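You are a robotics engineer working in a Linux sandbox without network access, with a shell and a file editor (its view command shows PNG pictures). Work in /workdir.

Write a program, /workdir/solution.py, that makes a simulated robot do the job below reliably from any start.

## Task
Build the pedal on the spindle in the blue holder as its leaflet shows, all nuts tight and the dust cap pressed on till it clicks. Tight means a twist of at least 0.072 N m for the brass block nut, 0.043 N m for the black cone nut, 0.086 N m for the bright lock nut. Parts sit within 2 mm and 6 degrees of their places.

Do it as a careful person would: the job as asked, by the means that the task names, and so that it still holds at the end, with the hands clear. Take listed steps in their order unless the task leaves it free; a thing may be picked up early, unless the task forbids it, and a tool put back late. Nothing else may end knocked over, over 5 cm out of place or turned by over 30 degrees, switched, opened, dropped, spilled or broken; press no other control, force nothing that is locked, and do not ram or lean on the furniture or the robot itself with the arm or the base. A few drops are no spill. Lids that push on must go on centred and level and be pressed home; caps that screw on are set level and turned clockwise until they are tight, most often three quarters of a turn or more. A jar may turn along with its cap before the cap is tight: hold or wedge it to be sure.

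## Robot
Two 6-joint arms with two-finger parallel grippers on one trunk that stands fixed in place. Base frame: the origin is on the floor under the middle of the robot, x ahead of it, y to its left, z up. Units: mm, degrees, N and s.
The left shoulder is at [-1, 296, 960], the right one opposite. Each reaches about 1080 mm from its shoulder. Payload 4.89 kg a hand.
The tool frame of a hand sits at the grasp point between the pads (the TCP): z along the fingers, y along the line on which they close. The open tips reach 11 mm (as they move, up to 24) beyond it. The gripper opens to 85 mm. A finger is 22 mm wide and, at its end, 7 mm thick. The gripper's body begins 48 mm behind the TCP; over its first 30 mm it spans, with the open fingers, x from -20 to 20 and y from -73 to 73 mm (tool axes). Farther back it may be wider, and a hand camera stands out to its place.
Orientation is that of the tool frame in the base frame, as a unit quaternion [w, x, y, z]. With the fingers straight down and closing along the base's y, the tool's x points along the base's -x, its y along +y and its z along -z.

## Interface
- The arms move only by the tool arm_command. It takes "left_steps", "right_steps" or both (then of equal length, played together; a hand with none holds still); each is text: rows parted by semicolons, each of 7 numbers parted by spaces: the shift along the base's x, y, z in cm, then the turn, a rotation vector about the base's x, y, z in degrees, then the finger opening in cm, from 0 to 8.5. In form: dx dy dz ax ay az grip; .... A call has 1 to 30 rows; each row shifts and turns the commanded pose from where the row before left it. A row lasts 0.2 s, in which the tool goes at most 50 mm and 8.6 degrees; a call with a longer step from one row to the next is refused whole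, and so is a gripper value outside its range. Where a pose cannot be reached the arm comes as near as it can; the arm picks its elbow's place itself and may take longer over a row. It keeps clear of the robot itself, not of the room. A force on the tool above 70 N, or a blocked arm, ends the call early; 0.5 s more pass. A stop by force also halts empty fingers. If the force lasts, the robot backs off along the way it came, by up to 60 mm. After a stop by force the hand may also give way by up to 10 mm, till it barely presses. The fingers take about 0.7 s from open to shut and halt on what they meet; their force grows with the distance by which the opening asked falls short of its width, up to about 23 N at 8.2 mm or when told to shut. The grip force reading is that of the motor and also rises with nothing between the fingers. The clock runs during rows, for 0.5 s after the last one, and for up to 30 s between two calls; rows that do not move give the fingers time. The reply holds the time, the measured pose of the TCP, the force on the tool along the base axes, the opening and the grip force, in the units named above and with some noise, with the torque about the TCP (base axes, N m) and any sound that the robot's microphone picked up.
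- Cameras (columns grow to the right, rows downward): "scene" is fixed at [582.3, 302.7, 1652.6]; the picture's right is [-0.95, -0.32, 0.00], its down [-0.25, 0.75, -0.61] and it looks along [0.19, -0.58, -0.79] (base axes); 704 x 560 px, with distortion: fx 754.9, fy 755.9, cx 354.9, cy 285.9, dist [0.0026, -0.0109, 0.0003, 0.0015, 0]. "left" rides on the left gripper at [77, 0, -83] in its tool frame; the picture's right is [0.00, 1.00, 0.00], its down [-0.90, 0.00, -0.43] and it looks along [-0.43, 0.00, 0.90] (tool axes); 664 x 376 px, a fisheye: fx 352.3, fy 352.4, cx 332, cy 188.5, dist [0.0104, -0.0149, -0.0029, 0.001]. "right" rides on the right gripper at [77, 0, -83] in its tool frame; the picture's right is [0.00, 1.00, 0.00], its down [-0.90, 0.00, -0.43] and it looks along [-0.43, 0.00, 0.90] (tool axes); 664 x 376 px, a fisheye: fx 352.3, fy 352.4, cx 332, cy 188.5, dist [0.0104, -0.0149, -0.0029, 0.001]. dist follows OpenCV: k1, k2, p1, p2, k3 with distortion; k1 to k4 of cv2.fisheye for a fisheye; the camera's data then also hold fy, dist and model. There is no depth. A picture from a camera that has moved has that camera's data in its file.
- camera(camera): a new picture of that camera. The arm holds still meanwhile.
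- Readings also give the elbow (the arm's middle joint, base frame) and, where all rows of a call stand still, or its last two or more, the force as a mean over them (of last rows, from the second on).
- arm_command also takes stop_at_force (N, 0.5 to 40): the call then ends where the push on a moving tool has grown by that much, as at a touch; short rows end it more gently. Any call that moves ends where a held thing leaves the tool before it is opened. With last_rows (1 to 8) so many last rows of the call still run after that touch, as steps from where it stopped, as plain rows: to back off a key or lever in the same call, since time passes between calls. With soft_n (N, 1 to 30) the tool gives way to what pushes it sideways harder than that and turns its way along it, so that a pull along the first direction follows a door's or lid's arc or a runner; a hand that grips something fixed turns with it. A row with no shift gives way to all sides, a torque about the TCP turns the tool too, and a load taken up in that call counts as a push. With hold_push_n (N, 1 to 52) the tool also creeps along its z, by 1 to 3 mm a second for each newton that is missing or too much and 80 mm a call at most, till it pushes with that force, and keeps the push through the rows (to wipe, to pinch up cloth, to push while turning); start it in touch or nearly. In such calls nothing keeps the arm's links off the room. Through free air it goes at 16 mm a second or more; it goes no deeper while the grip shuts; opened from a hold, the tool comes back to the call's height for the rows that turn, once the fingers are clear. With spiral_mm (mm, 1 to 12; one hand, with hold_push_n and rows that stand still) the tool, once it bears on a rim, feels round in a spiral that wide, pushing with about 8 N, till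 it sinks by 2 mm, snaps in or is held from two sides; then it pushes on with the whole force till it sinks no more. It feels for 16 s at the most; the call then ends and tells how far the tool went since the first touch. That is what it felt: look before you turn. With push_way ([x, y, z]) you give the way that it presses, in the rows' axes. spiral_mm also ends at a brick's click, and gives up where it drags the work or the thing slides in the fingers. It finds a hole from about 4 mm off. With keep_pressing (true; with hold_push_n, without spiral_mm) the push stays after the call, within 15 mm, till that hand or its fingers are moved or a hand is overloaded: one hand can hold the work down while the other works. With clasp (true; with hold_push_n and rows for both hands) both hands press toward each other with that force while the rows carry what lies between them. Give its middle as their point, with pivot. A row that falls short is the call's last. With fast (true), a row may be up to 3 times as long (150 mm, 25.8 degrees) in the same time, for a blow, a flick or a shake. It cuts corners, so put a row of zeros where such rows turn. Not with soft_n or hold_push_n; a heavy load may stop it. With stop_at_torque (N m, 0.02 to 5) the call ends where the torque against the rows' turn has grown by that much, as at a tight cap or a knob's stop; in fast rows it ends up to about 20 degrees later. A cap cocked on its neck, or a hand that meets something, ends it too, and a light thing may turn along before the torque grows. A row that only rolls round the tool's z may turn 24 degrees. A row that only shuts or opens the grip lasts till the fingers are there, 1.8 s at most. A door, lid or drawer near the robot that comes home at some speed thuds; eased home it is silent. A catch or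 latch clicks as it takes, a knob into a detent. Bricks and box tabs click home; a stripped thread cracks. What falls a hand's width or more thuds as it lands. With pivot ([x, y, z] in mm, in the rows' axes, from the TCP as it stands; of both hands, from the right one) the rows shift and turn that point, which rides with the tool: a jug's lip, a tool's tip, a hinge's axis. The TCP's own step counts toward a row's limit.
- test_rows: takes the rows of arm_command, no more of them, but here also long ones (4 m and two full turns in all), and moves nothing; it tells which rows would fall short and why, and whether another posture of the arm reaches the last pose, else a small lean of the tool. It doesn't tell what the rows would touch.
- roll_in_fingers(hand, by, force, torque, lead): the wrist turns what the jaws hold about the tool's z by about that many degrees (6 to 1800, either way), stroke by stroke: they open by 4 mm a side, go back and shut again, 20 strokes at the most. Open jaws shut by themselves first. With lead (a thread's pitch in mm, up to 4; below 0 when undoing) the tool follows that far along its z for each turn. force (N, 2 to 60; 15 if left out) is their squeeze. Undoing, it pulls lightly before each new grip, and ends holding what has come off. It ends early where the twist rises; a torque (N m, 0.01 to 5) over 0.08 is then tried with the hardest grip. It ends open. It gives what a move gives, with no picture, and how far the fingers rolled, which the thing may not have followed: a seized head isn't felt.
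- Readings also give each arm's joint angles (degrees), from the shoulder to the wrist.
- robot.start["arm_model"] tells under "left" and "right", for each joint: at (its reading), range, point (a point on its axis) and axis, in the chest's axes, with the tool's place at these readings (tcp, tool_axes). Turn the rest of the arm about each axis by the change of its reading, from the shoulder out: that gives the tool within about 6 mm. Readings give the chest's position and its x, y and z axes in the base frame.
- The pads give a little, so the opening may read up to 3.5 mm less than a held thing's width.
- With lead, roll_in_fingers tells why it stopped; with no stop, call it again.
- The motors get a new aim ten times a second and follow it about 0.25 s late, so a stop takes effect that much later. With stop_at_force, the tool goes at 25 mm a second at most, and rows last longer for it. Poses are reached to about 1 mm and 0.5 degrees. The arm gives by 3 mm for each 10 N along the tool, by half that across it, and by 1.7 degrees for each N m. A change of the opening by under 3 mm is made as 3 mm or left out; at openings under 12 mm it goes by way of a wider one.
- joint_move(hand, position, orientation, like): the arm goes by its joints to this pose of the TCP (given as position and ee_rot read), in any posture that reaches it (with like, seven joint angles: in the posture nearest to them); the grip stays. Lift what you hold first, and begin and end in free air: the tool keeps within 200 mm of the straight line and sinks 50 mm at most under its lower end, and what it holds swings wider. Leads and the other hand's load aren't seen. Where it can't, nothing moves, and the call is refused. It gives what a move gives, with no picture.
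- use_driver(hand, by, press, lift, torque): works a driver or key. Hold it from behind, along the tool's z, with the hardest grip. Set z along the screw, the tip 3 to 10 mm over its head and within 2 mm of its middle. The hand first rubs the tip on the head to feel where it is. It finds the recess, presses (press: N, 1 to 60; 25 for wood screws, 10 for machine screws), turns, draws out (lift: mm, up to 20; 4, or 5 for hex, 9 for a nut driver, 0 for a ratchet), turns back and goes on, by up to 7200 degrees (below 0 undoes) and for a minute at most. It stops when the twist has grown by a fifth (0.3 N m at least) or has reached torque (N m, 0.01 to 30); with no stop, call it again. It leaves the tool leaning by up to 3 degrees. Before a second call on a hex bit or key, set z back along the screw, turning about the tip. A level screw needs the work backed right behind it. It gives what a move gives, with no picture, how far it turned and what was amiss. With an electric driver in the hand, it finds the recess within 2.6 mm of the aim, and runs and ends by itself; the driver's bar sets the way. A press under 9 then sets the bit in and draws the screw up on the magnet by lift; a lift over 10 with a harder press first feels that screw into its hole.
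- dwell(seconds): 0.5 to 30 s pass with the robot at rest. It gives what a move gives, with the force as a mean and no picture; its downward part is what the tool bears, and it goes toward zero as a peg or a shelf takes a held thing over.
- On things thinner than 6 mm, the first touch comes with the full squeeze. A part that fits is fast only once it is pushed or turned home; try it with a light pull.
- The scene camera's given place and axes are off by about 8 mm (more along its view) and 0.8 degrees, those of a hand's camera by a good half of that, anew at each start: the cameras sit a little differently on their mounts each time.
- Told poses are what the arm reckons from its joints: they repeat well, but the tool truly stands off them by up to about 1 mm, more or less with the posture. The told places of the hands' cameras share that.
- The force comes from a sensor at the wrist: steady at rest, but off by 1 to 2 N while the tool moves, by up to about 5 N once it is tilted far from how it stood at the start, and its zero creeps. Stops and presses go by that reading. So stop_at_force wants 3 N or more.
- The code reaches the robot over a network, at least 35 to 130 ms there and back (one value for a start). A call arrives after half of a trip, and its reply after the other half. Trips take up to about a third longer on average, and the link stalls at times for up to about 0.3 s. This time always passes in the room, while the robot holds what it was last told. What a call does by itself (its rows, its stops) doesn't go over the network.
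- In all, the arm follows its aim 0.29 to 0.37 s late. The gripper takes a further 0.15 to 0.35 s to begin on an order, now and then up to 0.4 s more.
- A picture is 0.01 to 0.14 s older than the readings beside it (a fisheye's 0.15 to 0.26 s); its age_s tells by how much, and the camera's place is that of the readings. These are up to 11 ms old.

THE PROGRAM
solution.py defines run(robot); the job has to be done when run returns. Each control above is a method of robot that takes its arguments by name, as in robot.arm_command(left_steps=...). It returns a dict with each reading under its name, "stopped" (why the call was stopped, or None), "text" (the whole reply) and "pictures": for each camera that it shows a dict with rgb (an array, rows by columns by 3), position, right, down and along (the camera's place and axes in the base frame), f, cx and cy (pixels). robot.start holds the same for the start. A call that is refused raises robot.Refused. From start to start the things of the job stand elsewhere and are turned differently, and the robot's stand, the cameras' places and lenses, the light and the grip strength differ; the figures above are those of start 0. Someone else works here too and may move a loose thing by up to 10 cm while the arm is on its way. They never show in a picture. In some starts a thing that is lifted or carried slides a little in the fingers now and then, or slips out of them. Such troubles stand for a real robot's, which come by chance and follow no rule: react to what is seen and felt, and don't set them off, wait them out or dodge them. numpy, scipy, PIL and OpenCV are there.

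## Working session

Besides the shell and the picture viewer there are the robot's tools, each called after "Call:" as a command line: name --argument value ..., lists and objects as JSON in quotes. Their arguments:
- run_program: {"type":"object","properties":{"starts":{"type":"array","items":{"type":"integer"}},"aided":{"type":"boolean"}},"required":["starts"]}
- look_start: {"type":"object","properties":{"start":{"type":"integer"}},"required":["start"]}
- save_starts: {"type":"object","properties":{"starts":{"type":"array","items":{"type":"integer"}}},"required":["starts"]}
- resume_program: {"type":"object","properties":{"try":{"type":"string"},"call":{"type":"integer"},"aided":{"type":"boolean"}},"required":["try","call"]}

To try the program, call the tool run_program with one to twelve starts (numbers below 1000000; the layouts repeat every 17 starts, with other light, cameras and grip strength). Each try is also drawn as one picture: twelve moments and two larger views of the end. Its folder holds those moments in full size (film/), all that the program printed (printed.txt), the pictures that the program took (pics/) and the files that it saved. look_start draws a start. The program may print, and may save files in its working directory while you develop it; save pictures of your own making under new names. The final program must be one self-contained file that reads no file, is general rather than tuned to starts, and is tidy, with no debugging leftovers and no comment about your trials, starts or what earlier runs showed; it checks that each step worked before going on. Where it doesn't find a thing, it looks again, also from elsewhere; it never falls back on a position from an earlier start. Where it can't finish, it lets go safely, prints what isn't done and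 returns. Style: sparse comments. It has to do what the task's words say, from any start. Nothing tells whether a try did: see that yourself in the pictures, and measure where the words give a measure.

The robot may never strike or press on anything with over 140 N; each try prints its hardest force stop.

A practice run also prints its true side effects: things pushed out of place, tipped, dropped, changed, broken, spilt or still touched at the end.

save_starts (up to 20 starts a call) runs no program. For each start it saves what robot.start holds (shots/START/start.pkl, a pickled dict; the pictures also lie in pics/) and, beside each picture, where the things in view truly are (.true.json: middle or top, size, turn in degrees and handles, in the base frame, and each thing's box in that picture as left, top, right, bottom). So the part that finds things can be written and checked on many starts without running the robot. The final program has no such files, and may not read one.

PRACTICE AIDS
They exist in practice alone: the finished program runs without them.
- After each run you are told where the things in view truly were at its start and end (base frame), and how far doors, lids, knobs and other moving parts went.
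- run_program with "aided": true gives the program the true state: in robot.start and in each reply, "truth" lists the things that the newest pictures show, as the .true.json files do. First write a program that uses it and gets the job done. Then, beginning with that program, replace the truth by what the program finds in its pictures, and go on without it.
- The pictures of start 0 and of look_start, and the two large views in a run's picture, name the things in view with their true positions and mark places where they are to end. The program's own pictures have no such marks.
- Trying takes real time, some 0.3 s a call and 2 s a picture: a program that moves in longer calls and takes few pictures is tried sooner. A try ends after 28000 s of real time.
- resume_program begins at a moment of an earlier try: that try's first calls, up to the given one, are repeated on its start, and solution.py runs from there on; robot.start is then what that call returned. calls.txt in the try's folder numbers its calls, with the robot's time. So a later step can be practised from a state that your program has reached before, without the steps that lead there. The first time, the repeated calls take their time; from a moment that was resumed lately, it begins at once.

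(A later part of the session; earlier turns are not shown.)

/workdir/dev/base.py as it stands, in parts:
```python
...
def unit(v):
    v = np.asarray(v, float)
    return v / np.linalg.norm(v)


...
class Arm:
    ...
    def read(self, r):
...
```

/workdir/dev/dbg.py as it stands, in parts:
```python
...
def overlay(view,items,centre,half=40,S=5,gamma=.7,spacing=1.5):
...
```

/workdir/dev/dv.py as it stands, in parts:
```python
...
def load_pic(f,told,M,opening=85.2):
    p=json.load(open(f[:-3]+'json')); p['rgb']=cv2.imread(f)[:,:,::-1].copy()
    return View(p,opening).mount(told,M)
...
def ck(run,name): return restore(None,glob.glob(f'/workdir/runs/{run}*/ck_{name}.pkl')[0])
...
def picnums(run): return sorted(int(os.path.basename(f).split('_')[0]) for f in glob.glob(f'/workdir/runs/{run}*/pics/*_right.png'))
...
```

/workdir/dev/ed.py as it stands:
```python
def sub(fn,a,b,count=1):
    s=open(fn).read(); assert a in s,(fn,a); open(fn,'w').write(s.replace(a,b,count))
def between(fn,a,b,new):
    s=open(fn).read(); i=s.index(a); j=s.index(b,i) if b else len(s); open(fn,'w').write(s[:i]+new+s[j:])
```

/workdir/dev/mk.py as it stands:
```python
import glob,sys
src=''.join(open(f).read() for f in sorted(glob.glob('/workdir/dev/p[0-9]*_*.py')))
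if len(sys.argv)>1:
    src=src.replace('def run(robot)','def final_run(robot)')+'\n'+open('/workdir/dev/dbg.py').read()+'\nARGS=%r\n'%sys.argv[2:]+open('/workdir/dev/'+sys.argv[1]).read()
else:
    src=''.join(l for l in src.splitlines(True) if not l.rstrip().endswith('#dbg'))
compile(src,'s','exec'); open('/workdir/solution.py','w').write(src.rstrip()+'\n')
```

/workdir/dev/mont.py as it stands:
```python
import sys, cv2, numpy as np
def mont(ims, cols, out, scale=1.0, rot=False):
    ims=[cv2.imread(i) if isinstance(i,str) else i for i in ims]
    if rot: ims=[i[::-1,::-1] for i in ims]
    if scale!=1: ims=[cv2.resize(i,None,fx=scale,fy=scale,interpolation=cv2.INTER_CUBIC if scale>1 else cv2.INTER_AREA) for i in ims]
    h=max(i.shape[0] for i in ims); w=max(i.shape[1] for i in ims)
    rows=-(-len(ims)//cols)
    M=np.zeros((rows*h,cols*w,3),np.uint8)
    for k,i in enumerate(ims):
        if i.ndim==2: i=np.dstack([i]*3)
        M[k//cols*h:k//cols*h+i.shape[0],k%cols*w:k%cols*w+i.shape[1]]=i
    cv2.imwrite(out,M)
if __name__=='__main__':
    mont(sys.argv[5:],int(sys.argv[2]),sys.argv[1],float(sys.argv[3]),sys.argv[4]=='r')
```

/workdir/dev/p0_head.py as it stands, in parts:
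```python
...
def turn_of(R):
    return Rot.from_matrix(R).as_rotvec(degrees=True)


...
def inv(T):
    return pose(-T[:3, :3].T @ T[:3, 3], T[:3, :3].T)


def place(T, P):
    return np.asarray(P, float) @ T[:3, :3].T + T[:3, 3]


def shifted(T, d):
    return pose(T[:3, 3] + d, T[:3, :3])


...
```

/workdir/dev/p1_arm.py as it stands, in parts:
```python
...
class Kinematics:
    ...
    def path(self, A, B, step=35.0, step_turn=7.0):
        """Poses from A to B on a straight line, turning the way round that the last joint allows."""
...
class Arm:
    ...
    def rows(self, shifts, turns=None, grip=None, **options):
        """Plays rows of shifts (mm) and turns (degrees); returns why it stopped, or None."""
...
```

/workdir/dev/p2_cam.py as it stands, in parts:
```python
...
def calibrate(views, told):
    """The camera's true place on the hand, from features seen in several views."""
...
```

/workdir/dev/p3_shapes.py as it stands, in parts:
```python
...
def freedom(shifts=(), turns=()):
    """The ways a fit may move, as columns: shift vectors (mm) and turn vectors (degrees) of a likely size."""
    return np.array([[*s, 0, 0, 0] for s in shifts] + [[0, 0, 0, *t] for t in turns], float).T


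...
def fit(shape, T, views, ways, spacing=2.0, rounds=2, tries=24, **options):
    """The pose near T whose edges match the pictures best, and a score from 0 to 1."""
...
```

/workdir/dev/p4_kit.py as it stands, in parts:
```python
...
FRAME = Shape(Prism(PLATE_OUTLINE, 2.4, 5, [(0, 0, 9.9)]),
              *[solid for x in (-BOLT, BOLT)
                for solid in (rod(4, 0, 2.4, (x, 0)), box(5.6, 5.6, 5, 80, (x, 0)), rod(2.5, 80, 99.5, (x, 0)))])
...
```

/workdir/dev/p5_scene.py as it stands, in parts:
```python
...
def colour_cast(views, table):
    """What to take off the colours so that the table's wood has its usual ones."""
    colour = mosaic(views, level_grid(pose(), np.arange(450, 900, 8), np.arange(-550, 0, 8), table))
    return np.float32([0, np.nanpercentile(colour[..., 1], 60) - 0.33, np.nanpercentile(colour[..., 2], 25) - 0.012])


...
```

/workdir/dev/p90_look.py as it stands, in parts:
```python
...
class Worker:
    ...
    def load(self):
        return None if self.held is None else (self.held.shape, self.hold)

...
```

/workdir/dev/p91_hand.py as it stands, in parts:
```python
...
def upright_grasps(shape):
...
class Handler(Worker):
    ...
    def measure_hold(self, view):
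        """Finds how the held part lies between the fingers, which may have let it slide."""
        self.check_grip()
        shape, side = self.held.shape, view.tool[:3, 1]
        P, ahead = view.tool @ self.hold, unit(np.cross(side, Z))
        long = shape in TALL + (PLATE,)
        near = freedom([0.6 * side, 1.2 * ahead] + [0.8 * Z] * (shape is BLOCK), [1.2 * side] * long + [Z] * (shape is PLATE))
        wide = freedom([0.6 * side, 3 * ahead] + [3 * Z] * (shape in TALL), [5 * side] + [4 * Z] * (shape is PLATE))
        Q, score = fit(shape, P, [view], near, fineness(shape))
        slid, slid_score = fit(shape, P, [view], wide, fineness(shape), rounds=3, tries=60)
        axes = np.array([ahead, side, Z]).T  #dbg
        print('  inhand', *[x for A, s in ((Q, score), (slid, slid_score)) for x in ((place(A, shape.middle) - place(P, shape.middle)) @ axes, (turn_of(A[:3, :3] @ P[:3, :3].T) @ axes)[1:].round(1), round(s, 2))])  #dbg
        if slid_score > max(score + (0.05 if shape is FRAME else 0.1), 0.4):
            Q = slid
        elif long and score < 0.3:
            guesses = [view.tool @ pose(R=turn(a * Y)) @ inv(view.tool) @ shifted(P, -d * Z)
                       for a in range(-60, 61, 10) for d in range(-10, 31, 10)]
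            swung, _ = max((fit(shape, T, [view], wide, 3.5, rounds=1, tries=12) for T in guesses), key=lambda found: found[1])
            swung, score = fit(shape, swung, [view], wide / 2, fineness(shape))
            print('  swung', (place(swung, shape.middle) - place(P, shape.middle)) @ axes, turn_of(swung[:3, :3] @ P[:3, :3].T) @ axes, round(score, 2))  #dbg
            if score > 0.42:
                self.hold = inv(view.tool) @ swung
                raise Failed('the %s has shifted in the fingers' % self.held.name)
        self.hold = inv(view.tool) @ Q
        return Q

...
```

```bash
cd /workdir/dev; python mk.py; cat > t_sw2.py <<'EOF'
from dv import *
run='063_start87'; d=glob.glob(f'/workdir/runs/{run}*')[0]
fn='cache/m87.pkl'
nums=picnums(run)
if not os.path.exists(fn):
    w=ck('054_start56','prep'); told=w.told_mount
    V=[load_pic(f'{d}/pics/{n:03d}_right.png',told,told) for n in nums[1:25]]
    cast=colour_cast(V[:3],740)
    for v in V: v.cast=cast
    pickle.dump((told,calibrate(V,told),cast),open(fn,'wb'))
told,M,cast=pickle.load(open(fn,'rb'))
def P(n):
    v=load_pic(f'{d}/pics/{n:03d}_right.png',told,M,57); v.cast=cast; return v
hold=inv(upright_grasps(FRAME)[0].G); ims=[]
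for n in (225,297,370):
    v=P(n); side=v.tool[:3,1]; ahead=unit(np.cross(side,Z)); P0=v.tool@hold; axes=np.array([ahead,side,Z]).T
    near=freedom([0.6*side,1.2*ahead],[1.2*side]); wide=freedom([0.6*side,3*ahead,3*Z],[5*side])
    def tell(l,A,s): print(n,l,(place(A,FRAME.middle)-place(P0,FRAME.middle))@axes,(turn_of(A[:3,:3]@P0[:3,:3].T)@axes)[1].round(1),round(s,3))
    A=fit(FRAME,P0,[v],near,2.2); B=fit(FRAME,P0,[v],wide,2.2,rounds=3,tries=60); tell('near',*A); tell('wide',*B)
    for dz in range(4,-13,-2): tell(dz,*fit(FRAME,shifted(P0,dz*Z),[v],near,2.2))
    ims+=[overlay(v,[(FRAME,T)],place(P0,FRAME.middle),110,2.4) for T,_ in (A,B)]
cv2.imwrite('/workdir/pics/m.png',np.vstack([np.hstack(ims[::2]),np.hstack(ims[1::2])]))
EOF
python t_sw2.py; cd ..; for f in runs/0{37,43,54}*/printed.txt; do awk '/^== /{s=$2} s=="frame" && /inhand|lower/{print}' $f | cut -c1-110 | awk '/inhand/{printf "%s", $0} /lower/{l=$2} END{print "  -> " l}'; done
```

```text
225 near [-1.87  0.46  0.  ] 2.1 0.456
225 wide [-1.23  0.49 -4.8 ] 0.0 0.488
225 4 [-0.33 -0.    4.  ] -1.8 0.314
225 2 [-2.07  0.46  2.  ] 3.0 0.437
225 0 [-1.87  0.46  0.  ] 2.1 0.456
225 -2 [-1.64  0.5  -2.  ] 1.3 0.465
225 -4 [-1.39  0.49 -4.  ] 0.3 0.481
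225 -6 [-1.01  0.43 -6.  ] -0.4 0.479
225 -8 [-0.66  0.3  -8.  ] -1.2 0.445
225 -10 [ -0.18   0.13 -10.  ] -1.9 0.433
225 -12 [  0.13   0.03 -12.  ] -2.7 0.421
297 near [-0.89  0.16 -0.  ] -0.9 0.312
297 wide [-2.07  0.25 -4.4 ] 1.6 0.481
297 4 [-1.95  0.34  4.  ] 0.6 0.318
297 2 [-1.46  0.3   2.  ] -0.1 0.309
297 0 [-0.89  0.16 -0.  ] -0.9 0.312
297 -2 [-2.29  0.36 -2.  ] 2.9 0.46
297 -4 [-2.22  0.25 -4.  ] 1.7 0.483
297 -6 [-1.53  0.17 -6.  ] 1.3 0.471
297 -8 [-1.2   0.16 -8.  ] 0.4 0.438
297 -10 [ -0.74   0.08 -10.  ] -0.4 0.408
297 -12 [ -0.27   0.04 -12.  ] -1.1 0.399
370 near [-1.6   0.23  0.  ] 1.1 0.341
370 wide [-1.62  0.19 -6.82] 2.5 0.608
370 4 [-1.92  0.29  4.  ] 2.6 0.339
370 2 [-1.73  0.27  2.  ] 1.9 0.348
370 0 [-1.6   0.23  0.  ] 1.1 0.341
370 -2 [-2.52  0.46 -2.  ] 4.6 0.524
370 -4 [-2.29  0.29 -4.  ] 3.6 0.583
370 -6 [-1.83  0.2  -6.  ] 2.8 0.61
370 -8 [-1.69  0.17 -8.  ] 1.7 0.599
370 -10 [ -1.99   0.22 -10.  ] 0.1 0.57
370 -12 [ -2.02   0.26 -12.  ] -1.2 0.553
  inhand [-0.98  0.91  0.  ] [-0.2 -0. ] 0.56 [-0.91  0.92 -0.09] [-0.1 -0. ] 0.56  -> 33.8
  inhand [-1.67  0.44  0.  ] [-0.2 -0. ] 0.53 [-1.61  0.43 -0.14] [-0.2 -0. ] 0.52  -> 34.8
  inhand [-1.9   0.57 -0.  ] [-0.7  0. ] 0.52 [-2.04  0.54  1.05] [-0.3  0. ] 0.53  -> 33.8
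  inhand [-0.51  0.32 -0.  ] [-0.5  0. ] 0.59 [-0.58  0.31  0.18] [-0.5  0. ] 0.59  -> 33.5
  inhand [-1.61  0.5   0.  ] [-0.4 -0. ] 0.51 [-1.67  0.49  0.74] [-0. -0.] 0.51  -> 33.7
  inhand [-1.08  0.31  0.  ] [-0.7 -0. ] 0.55 [-1.33  0.32  1.35] [-0.2 -0. ] 0.56  -> 32.7
  inhand [-1.06  0.12 -0.  ] [-0.5  0. ] 0.54 [-1.12  0.12  0.02] [-0.4  0. ] 0.54  inhand [-0.11  0.15 -0.  ] [-0.  0.] 0.51 [-0.26  0.14  0.57] [ 0.1 -0. ] 0.51  -> 34.7
  inhand [ 0.65  0.06 -0.  ] [ 0.2 -0. ] 0.53 [0.75 0.07 0.42] [ 0.1 -0. ] 0.53  inhand [-0.56  0.15  0.  ] [2.2 0. ] 0.42 [-0.2   0.11 -4.68] [0.2 0. ] 0.49  inhand [-0.28 -0.12 -0.  ] [2.9 0. ] 0.43 [-0.22 -0.11 -4.78] [0.2 0. ] 0.5  inhand [-0.23  0.33 -0.  ] [ 1.2 -0. ] 0.22 [-4.3   0.23  9.95] [-6.6  0. ] 0.27  inhand [-0.19  0.35  0.  ] [-0.2 -0. ] 0.49 [-0.47  0.32  1.17] [0.1 0. ] 0.5  -> 33.4
  inhand [-0.91  0.2   0.  ] [-0.4 -0. ] 0.53 [-1.04  0.17  0.78] [-0.1 -0. ] 0.54  -> 33.4
  inhand [-1.2   0.66  0.  ] [-0.2 -0. ] 0.58 [-1.31  0.65  0.85] [0.1 0. ] 0.58  -> 33.4
  inhand [-1.49  0.48  0.  ] [0.1 0. ] 0.57 [-0.37  0.45 -1.02] [-0.8 -0. ] 0.6  -> 33.9
  inhand [-1.09  0.52  0.  ] [-0.5 -0. ] 0.62 [-1.3   0.51  0.13] [-0.3 -0. ] 0.62  inhand [-0.87  0.39  0.  ] [-0.5 -0. ] 0.57 [-0.96  0.41  0.45] [-0.4 -0. ] 0.56  -> 34.0
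  inhand [-0.16  0.44 -0.  ] [-0.9  0. ] 0.4 [0.04 0.42 0.32] [-1.  0.] 0.38  inhand [-0.93  0.28 -0.  ] [-0.1  0. ] 0.53 [-1.    0.28  0.18] [-0.2  0. ] 0.53  -> 33.6
  inhand [-0.62 -0.04 -0.  ] [-0.2 -0. ] 0.39 [0.63 0.39 1.62] [0.7 0. ] 0.47  inhand [-1.27  0.28 -0.  ] [-0.9  0. ] 0.51 [-1.24  0.29 -0.44] [-1.1  0. ] 0.52  -> 33.6
  inhand [-2.24 -0.07 -0.  ] [1.5 0. ] 0.42 [-0.59  0.3  -0.49] [-0.7 -0. ] 0.47  inhand [ 0.12  0.18 -0.  ] [-0.3  0. ] 0.48 [-0.01  0.17  0.27] [-0.3  0. ] 0.48  -> 34.1
  inhand [-1.05  0.74  0.  ] [-0.4 -0. ] 0.52 [-1.    0.74 -0.1 ] [-0.4 -0. ] 0.52  -> 33.9
  -> 
  inhand [-0.39  0.08 -0.  ] [-0.9  0. ] 0.52 [-0.67  0.07  1.3 ] [-0.6  0. ] 0.52  -> 33.3
  inhand [-1.54  0.75  0.  ] [-0.4 -0. ] 0.51 [-1.59  0.78 -1.03] [-1.1 -0. ] 0.51  -> 33.7
  inhand [-0.52  0.91 -0.  ] [-0.3  0. ] 0.6 [-0.32  0.91 -0.24] [-0.5  0. ] 0.62  inhand [ 0.01  0.   -0.  ] [-0.  0.] 0.58 [ 0.24  0.01 -0.25] [-0.2  0. ] 0.6  inhand [0.06 0.01 0.  ] [0.1 0. ] 0.59 [ 0.29  0.02 -0.28] [-0.1 -0. ] 0.61  -> 33.9
  inhand [-1.94  0.55  0.  ] [-0.3 -0. ] 0.62 [-1.44  0.57 -0.27] [-0.7 -0. ] 0.64  inhand [-1.72  0.36  0.  ] [-0.6 -0. ] 0.58 [-1.77  0.37  0.25] [-0.6 -0. ] 0.57  -> 33.6
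  inhand [-1.15  1.03 -0.  ] [ 0. -0.] 0.55 [-1.2   1.02  0.18] [ 0.1 -0. ] 0.55  -> 33.7
  inhand [0.82 0.58 0.  ] [-0.4 -0. ] 0.42 [1.17 0.49 1.57] [-0.5 -0. ] 0.41  inhand [-0.58  0.57  0.  ] [-0.3 -0. ] 0.55 [-0.6   0.49  1.45] [0.5 0. ] 0.55  -> 33.6
  inhand [-1.22 -0.22  0.  ] [-1.1  0. ] 0.46 [-1.54 -0.38 -0.52] [-1.8  0. ] 0.47  -> 33.6
  inhand [ 0.   -0.06  0.  ] [-0.1  0. ] 0.56 [ 0.1  -0.03 -0.23] [-0.2  0. ] 0.56  inhand [-0.18  0.21 -0.  ] [-0.1  0. ] 0.58 [-2.46 -0.32  0.47] [-0.4  0. ] 0.59  inhand [-0.22  0.03 -0.  ] [ 0.2 -0. ] 0.58 [-0.3   0.03  0.37] [ 0.3 -0. ] 0.58  -> 33.5
  inhand [-1.86 -0.16 -0.  ] [0.6 0. ] 0.44 [-1.91  0.   -0.83] [6.2 0. ] 0.48  inhand [-1.2  -0.15 -0.  ] [-0.5 -0. ] 0.52 [-1.33 -0.14  0.52] [-0.4 -0. ] 0.52  -> 33.1
  inhand [-0.66  0.86  0.  ] [-0.3 -0. ] 0.59 [-0.71  0.85  0.15] [-0.3 -0. ] 0.59  -> 34.1
  inhand [-1.8  0.4 -0. ] [-0.8  0. ] 0.47 [-1.84  0.38  0.4 ] [-0.6  0. ] 0.47  -> 33.6
```

View /workdir/pics/m.png

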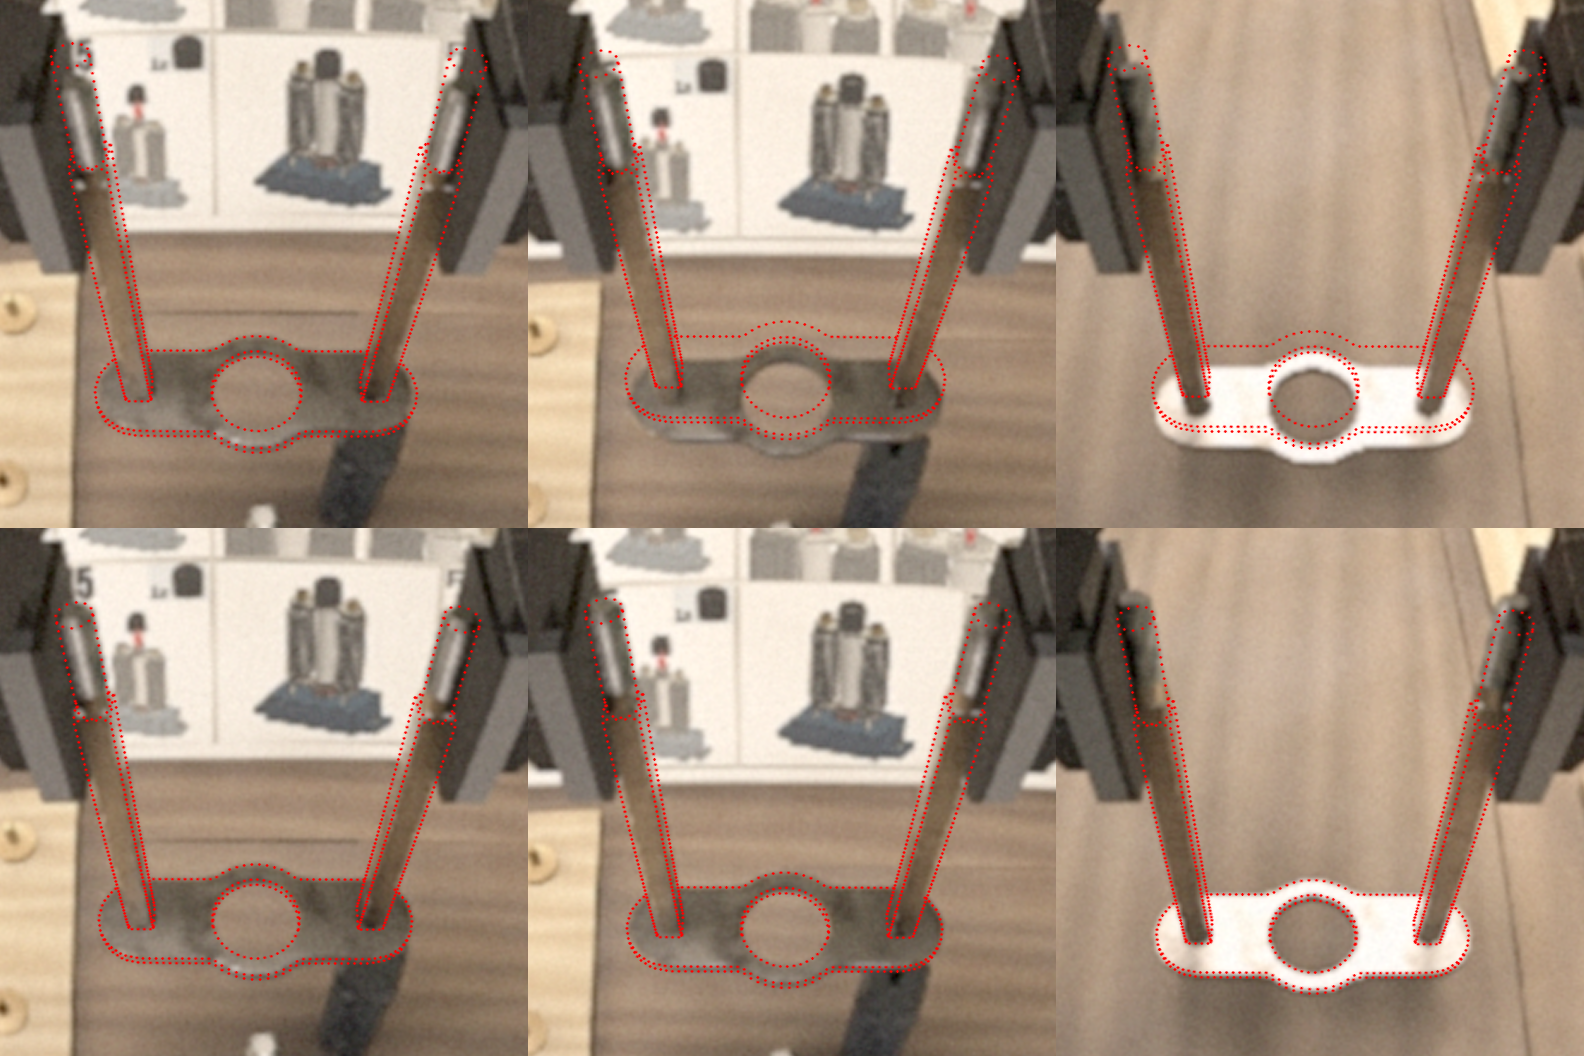

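```bash
cd /workdir; python - <<'EOF'
import glob,re
for step in ('barrel','cap','plate','block1','block2'):
    print('==',step); out=[]
    for f in sorted(glob.glob('runs/0[2-5]*/printed.txt')):
        if step.startswith('block') and f[5:8]<'054': continue
        t=open(f).read()
        m=re.search(r'^== %s\n(.*?)(?=^== |\Z)'%step,t,re.S|re.M)
        if not m: continue
        L=m.group(1).splitlines(); ih=None; rows=[]
        for l in L:
            if 'inhand' in l: ih=[float(x) for x in re.findall(r'-?\d+\.?\d*',l)]; rows.append([ih,[]])
            elif l.startswith('  lower') and rows: rows[-1][1].append(round(float(l.split()[1])-float(l.split()[3]),1))
            elif 'Trying' in l and rows: rows[-1][1].append(l[14:50])
        for ih,lo in rows:
            if lo and len(ih)==12: out.append('%s dz%+.1f %+.2f %s'%(f[5:8]+f[14:16],ih[8],ih[11]-ih[5],lo))
    print('; '.join(out))
EOF
```

```text
== barrel
02719 dz+0.8 +0.01 [-0.2]; 02818 dz-1.0 -0.01 [-0.3]; 02821 dz+0.4 +0.00 [1.2]; 02822 dz+1.5 +0.00 [-0.4]; 02830 dz+1.0 -0.02 [-0.1]; 02832 dz+1.8 +0.02 [0.2]; 02917 dz+0.7 +0.02 [-0.5]; 02918 dz+0.3 +0.00 [-0.1]; 02920 dz+2.1 -0.01 [-0.1]; 02922 dz+2.1 +0.02 [-0.2]; 02925 dz+0.4 +0.01 [-0.4]; 02930 dz+1.4 -0.02 [-0.2]; 03723 dz+0.9 +0.00 [0.0]; 03724 dz-0.9 -0.01 [-0.1]; 03726 dz+1.8 -0.02 [0.0]; 03727 dz-0.4 +0.00 [-0.2]; 03728 dz-0.2 +0.00 [0.0]; 03729 dz-0.2 -0.01 [4.9, 1.3]; 03731 dz+0.8 +0.01 [0.1]; 03733 dz+0.2 +0.00 [1.2]; 04335 dz-3.1 +0.02 [0.0]; 04336 dz+1.5 +0.03 [-0.2]; 04338 dz-0.8 -0.01 [0.0]; 04339 dz+0.3 -0.01 [0.1]; 04342 dz+1.3 +0.01 [0.0]; 04347 dz+1.8 +0.01 [-0.3]; 04348 dz-1.2 +0.01 [-0.1]; 04349 dz+0.1 +0.00 [0.0]; 04351 dz-0.7 +0.00 [0.0]; 04547 dz-2.5 +0.00 [0.0]; 04548 dz-0.8 +0.00 [-0.2]; 04549 dz+1.3 +0.00 [0.3]; 04550 dz+3.2 +0.01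 [-0.2]; 04955 dz+1.0 +0.01 [-0.1]; 04959 dz+1.5 +0.01 [-0.1]; 04963 dz-0.9 +0.00 [0.0]; 05452 dz-1.0 +0.02 [-0.3]; 05455 dz+1.3 +0.03 [0.0]; 05456 dz+1.8 +0.01 [-0.4]; 05457 dz+1.8 +0.00 [0.0]; 05459 dz+1.7 +0.02 [-0.3]; 05463 dz+1.9 +0.02 [0.0]; 05464 dz+1.9 +0.06 [-0.2]; 05465 dz-0.8 +0.01 [-0.6]; 05466 dz+1.2 -0.01 [0.0]; 05468 dz-2.2 +0.03 [5.0, 0.1]
== cap
0250/ dz+0.2 +0.01 [-0.3]; 02719 dz-0.4 +0.01 [-0.3]; 02821 dz-0.7 -0.03 [0.3]; 02832 dz+0.3 +0.00 [-0.2]; 02917 dz+0.0 +0.00 [-0.3]; 02918 dz+0.0 +0.00 [-0.1]; 02920 dz-1.1 +0.00 [-0.3]; 02922 dz-0.1 +0.00 [-0.4]; 02925 dz+0.2 -0.01 [-0.1]; 02930 dz-0.0 +0.00 [0.8]; 03025 dz+0.2 +0.00 [-0.3]; 03520 dz-1.2 +0.00 [-0.1]; 03723 dz-0.1 +0.00 [-0.1]; 03724 dz-0.1 +0.00 [0.5, 'the dust cap is not in its place', 'there is no place to look from', 'there is no place to look from', 'there is no place to look from', 'there is no place to look from', 'there is no place to look from', 'there is no place to look from', 'there is no place to look from', 'there is no place to look from', 'there is no place to look from', 'there is no place to look from', 'there is no place to look from']; 03726 dz+0.2 -0.01 [-0.2]; 03727 dz+0.0 +0.00 [0.2]; 03728 dz-1.2 -0.08 [-0.3]; 03729 dz+0.2 +0.00 [1.6, 0.0]; 03731 dz-2.5 -0.09 [-0.1]; 03733 dz-0.3 +0.01 [1.6, -0.4]; 04335 dz-0.9 +0.02 [-0.4]; 04336 dz-0.2 +0.00 [0.2]; 04338 dz-0.9 +0.00 [-0.1]; 04339 dz+0.0 +0.00 [-0.4]; 04342 dz-0.4 -0.03 [-0.2]; 04347 dz-1.2 +0.02 [-0.1]; 04348 dz-0.8 +0.00 [-0.2]; 04349 dz-1.2 +0.00 [1.2]; 04351 dz+0.4 -0.02 [-0.3]; 05452 dz-2.5 -0.14 [-0.8]; 05455 dz+0.0 +0.00 [1.2]; 05456 dz-0.0 +0.00 [1.3]; 05457 dz+0.3 +0.00 [-0.6]; 05459 dz-0.5 -0.01 [0.8]; 05463 dz-0.4 -0.03 [-0.5]; 05464 dz-0.2 +0.00 [-0.3]; 05465 dz-0.7 +0.00 [1.7, -0.1]; 05466 dz+0.6 +0.00 [1.0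]; 05468 dz-0.8 -0.03 [-0.4]
== plate
02719 dz+0.5 +0.00 [0.0]; 02818 dz+0.0 +0.00 [-0.6]; 02821 dz+0.0 +0.00 [0.4]; 02822 dz-0.0 +0.00 [-0.2]; 02830 dz+0.0 +0.00 [0.1]; 02832 dz+0.0 +0.00 [-0.2]; 02917 dz-0.0 +0.00 [0.1]; 02918 dz+0.0 +0.00 [-1.0]; 02920 dz-0.0 +0.00 [-0.1]; 02922 dz+0.0 +0.00 [0.1]; 02925 dz-0.0 +0.00 [0.3]; 02930 dz-0.0 +0.00 [0.5]; 03723 dz+0.0 +0.00 [-0.7]; 03724 dz+0.0 +0.00 [-0.2]; 03726 dz+0.0 +0.00 [0.2]; 03727 dz-0.0 +0.00 [0.5]; 03728 dz+0.0 +0.00 [0.3]; 03729 dz-0.0 +0.00 [-1.1]; 03731 dz-0.0 +0.00 [0.1]; 03733 dz-0.0 +0.00 [0.0]; 04335 dz-0.0 +0.00 [-0.1]; 04336 dz+0.0 +0.00 [0.0]; 04338 dz-0.0 +0.00 [0.1]; 04339 dz-0.0 +0.00 [-0.2]; 04342 dz+0.0 +0.00 [-0.3]; 04347 dz+0.0 +0.00 [-0.3]; 04348 dz-0.0 +0.00 [0.0]; 04349 dz-0.0 +0.00 [0.2]; 04351 dz-0.0 +0.00 [0.6]; 04547 dz+0.0 +0.00 [-0.5]; 04548 dz+0.0 +0.00 [-0.7]; 04549 dz-0.0 +0.00 [0.2]; 04550 dz-0.0 -0.01 [-0.5]; 05452 dz-0.0 +0.00 [0.2]; 05455 dz-0.0 +0.00 [0.1]; 05456 dz+0.0 +0.00 [-0.4]; 05457 dz-0.0 +0.00 [0.1]; 05459 dz+0.0 +0.00 [0.0]; 05463 dz-0.0 +0.00 [0.4]; 05464 dz-0.0 +0.00 [-0.1]; 05465 dz-0.0 +0.00 [0.1]; 05466 dz-0.0 +0.00 [0.3]; 05468 dz+0.0 +0.00 [-0.2]
== block1
05452 dz+3.1 +0.02 [-1.9]; 05455 dz+0.0 +0.01 [94.6, 0.0]; 05456 dz-0.1 +0.00 [94.6, -0.3]; 05457 dz-0.2 +0.00 [-0.1]; 05459 dz-0.5 +0.01 [-0.1]; 05463 dz-0.4 +0.00 [94.3, -0.2]; 05464 dz-0.6 +0.00 [93.1, -0.3]; 05465 dz-1.2 +0.01 [-0.7]; 05466 dz+0.4 +0.00 [94.6, 0.7]; 05468 dz+0.1 +0.00 [0.0]
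== block2
05452 dz-0.6 +0.00 [-0.1]; 05455 dz-1.4 +0.00 [94.1, -0.6]; 05456 dz-0.2 +0.00 [0.2]; 05457 dz-0.9 -0.01 [-0.5]; 05459 dz-1.8 +0.00 [-1.2]; 05463 dz+0.6 +0.00 [0.8]; 05464 dz-0.6 +0.01 [94.7, -0.3]; 05465 dz-1.2 +0.00 [-0.5]; 05466 dz-0.3 +0.00 [-0.2]; 05468 dz+0.1 +0.00 [94.9, 0.2]
```

```bash
cd /workdir/dev; cat > /tmp/e5.py <<'EOF'
from ed import *
sub('p91_hand.py', '''        if slid_score > max(score + (0.05 if shape is FRAME else 0.1), 0.4):
''', '''        sunk = (place(P, shape.middle) - place(slid, shape.middle))[2]
        margin = 0.1 if shape is not FRAME else 0.05 if sunk < 1.2 else 0
        if slid_score > max(score + margin, 0.4):
''')
EOF
PYTHONPATH=. python /tmp/e5.py; python mk.py; mkdir -p old/v12; cp p*_*.py old/v12/
```

```text
(no output)
```

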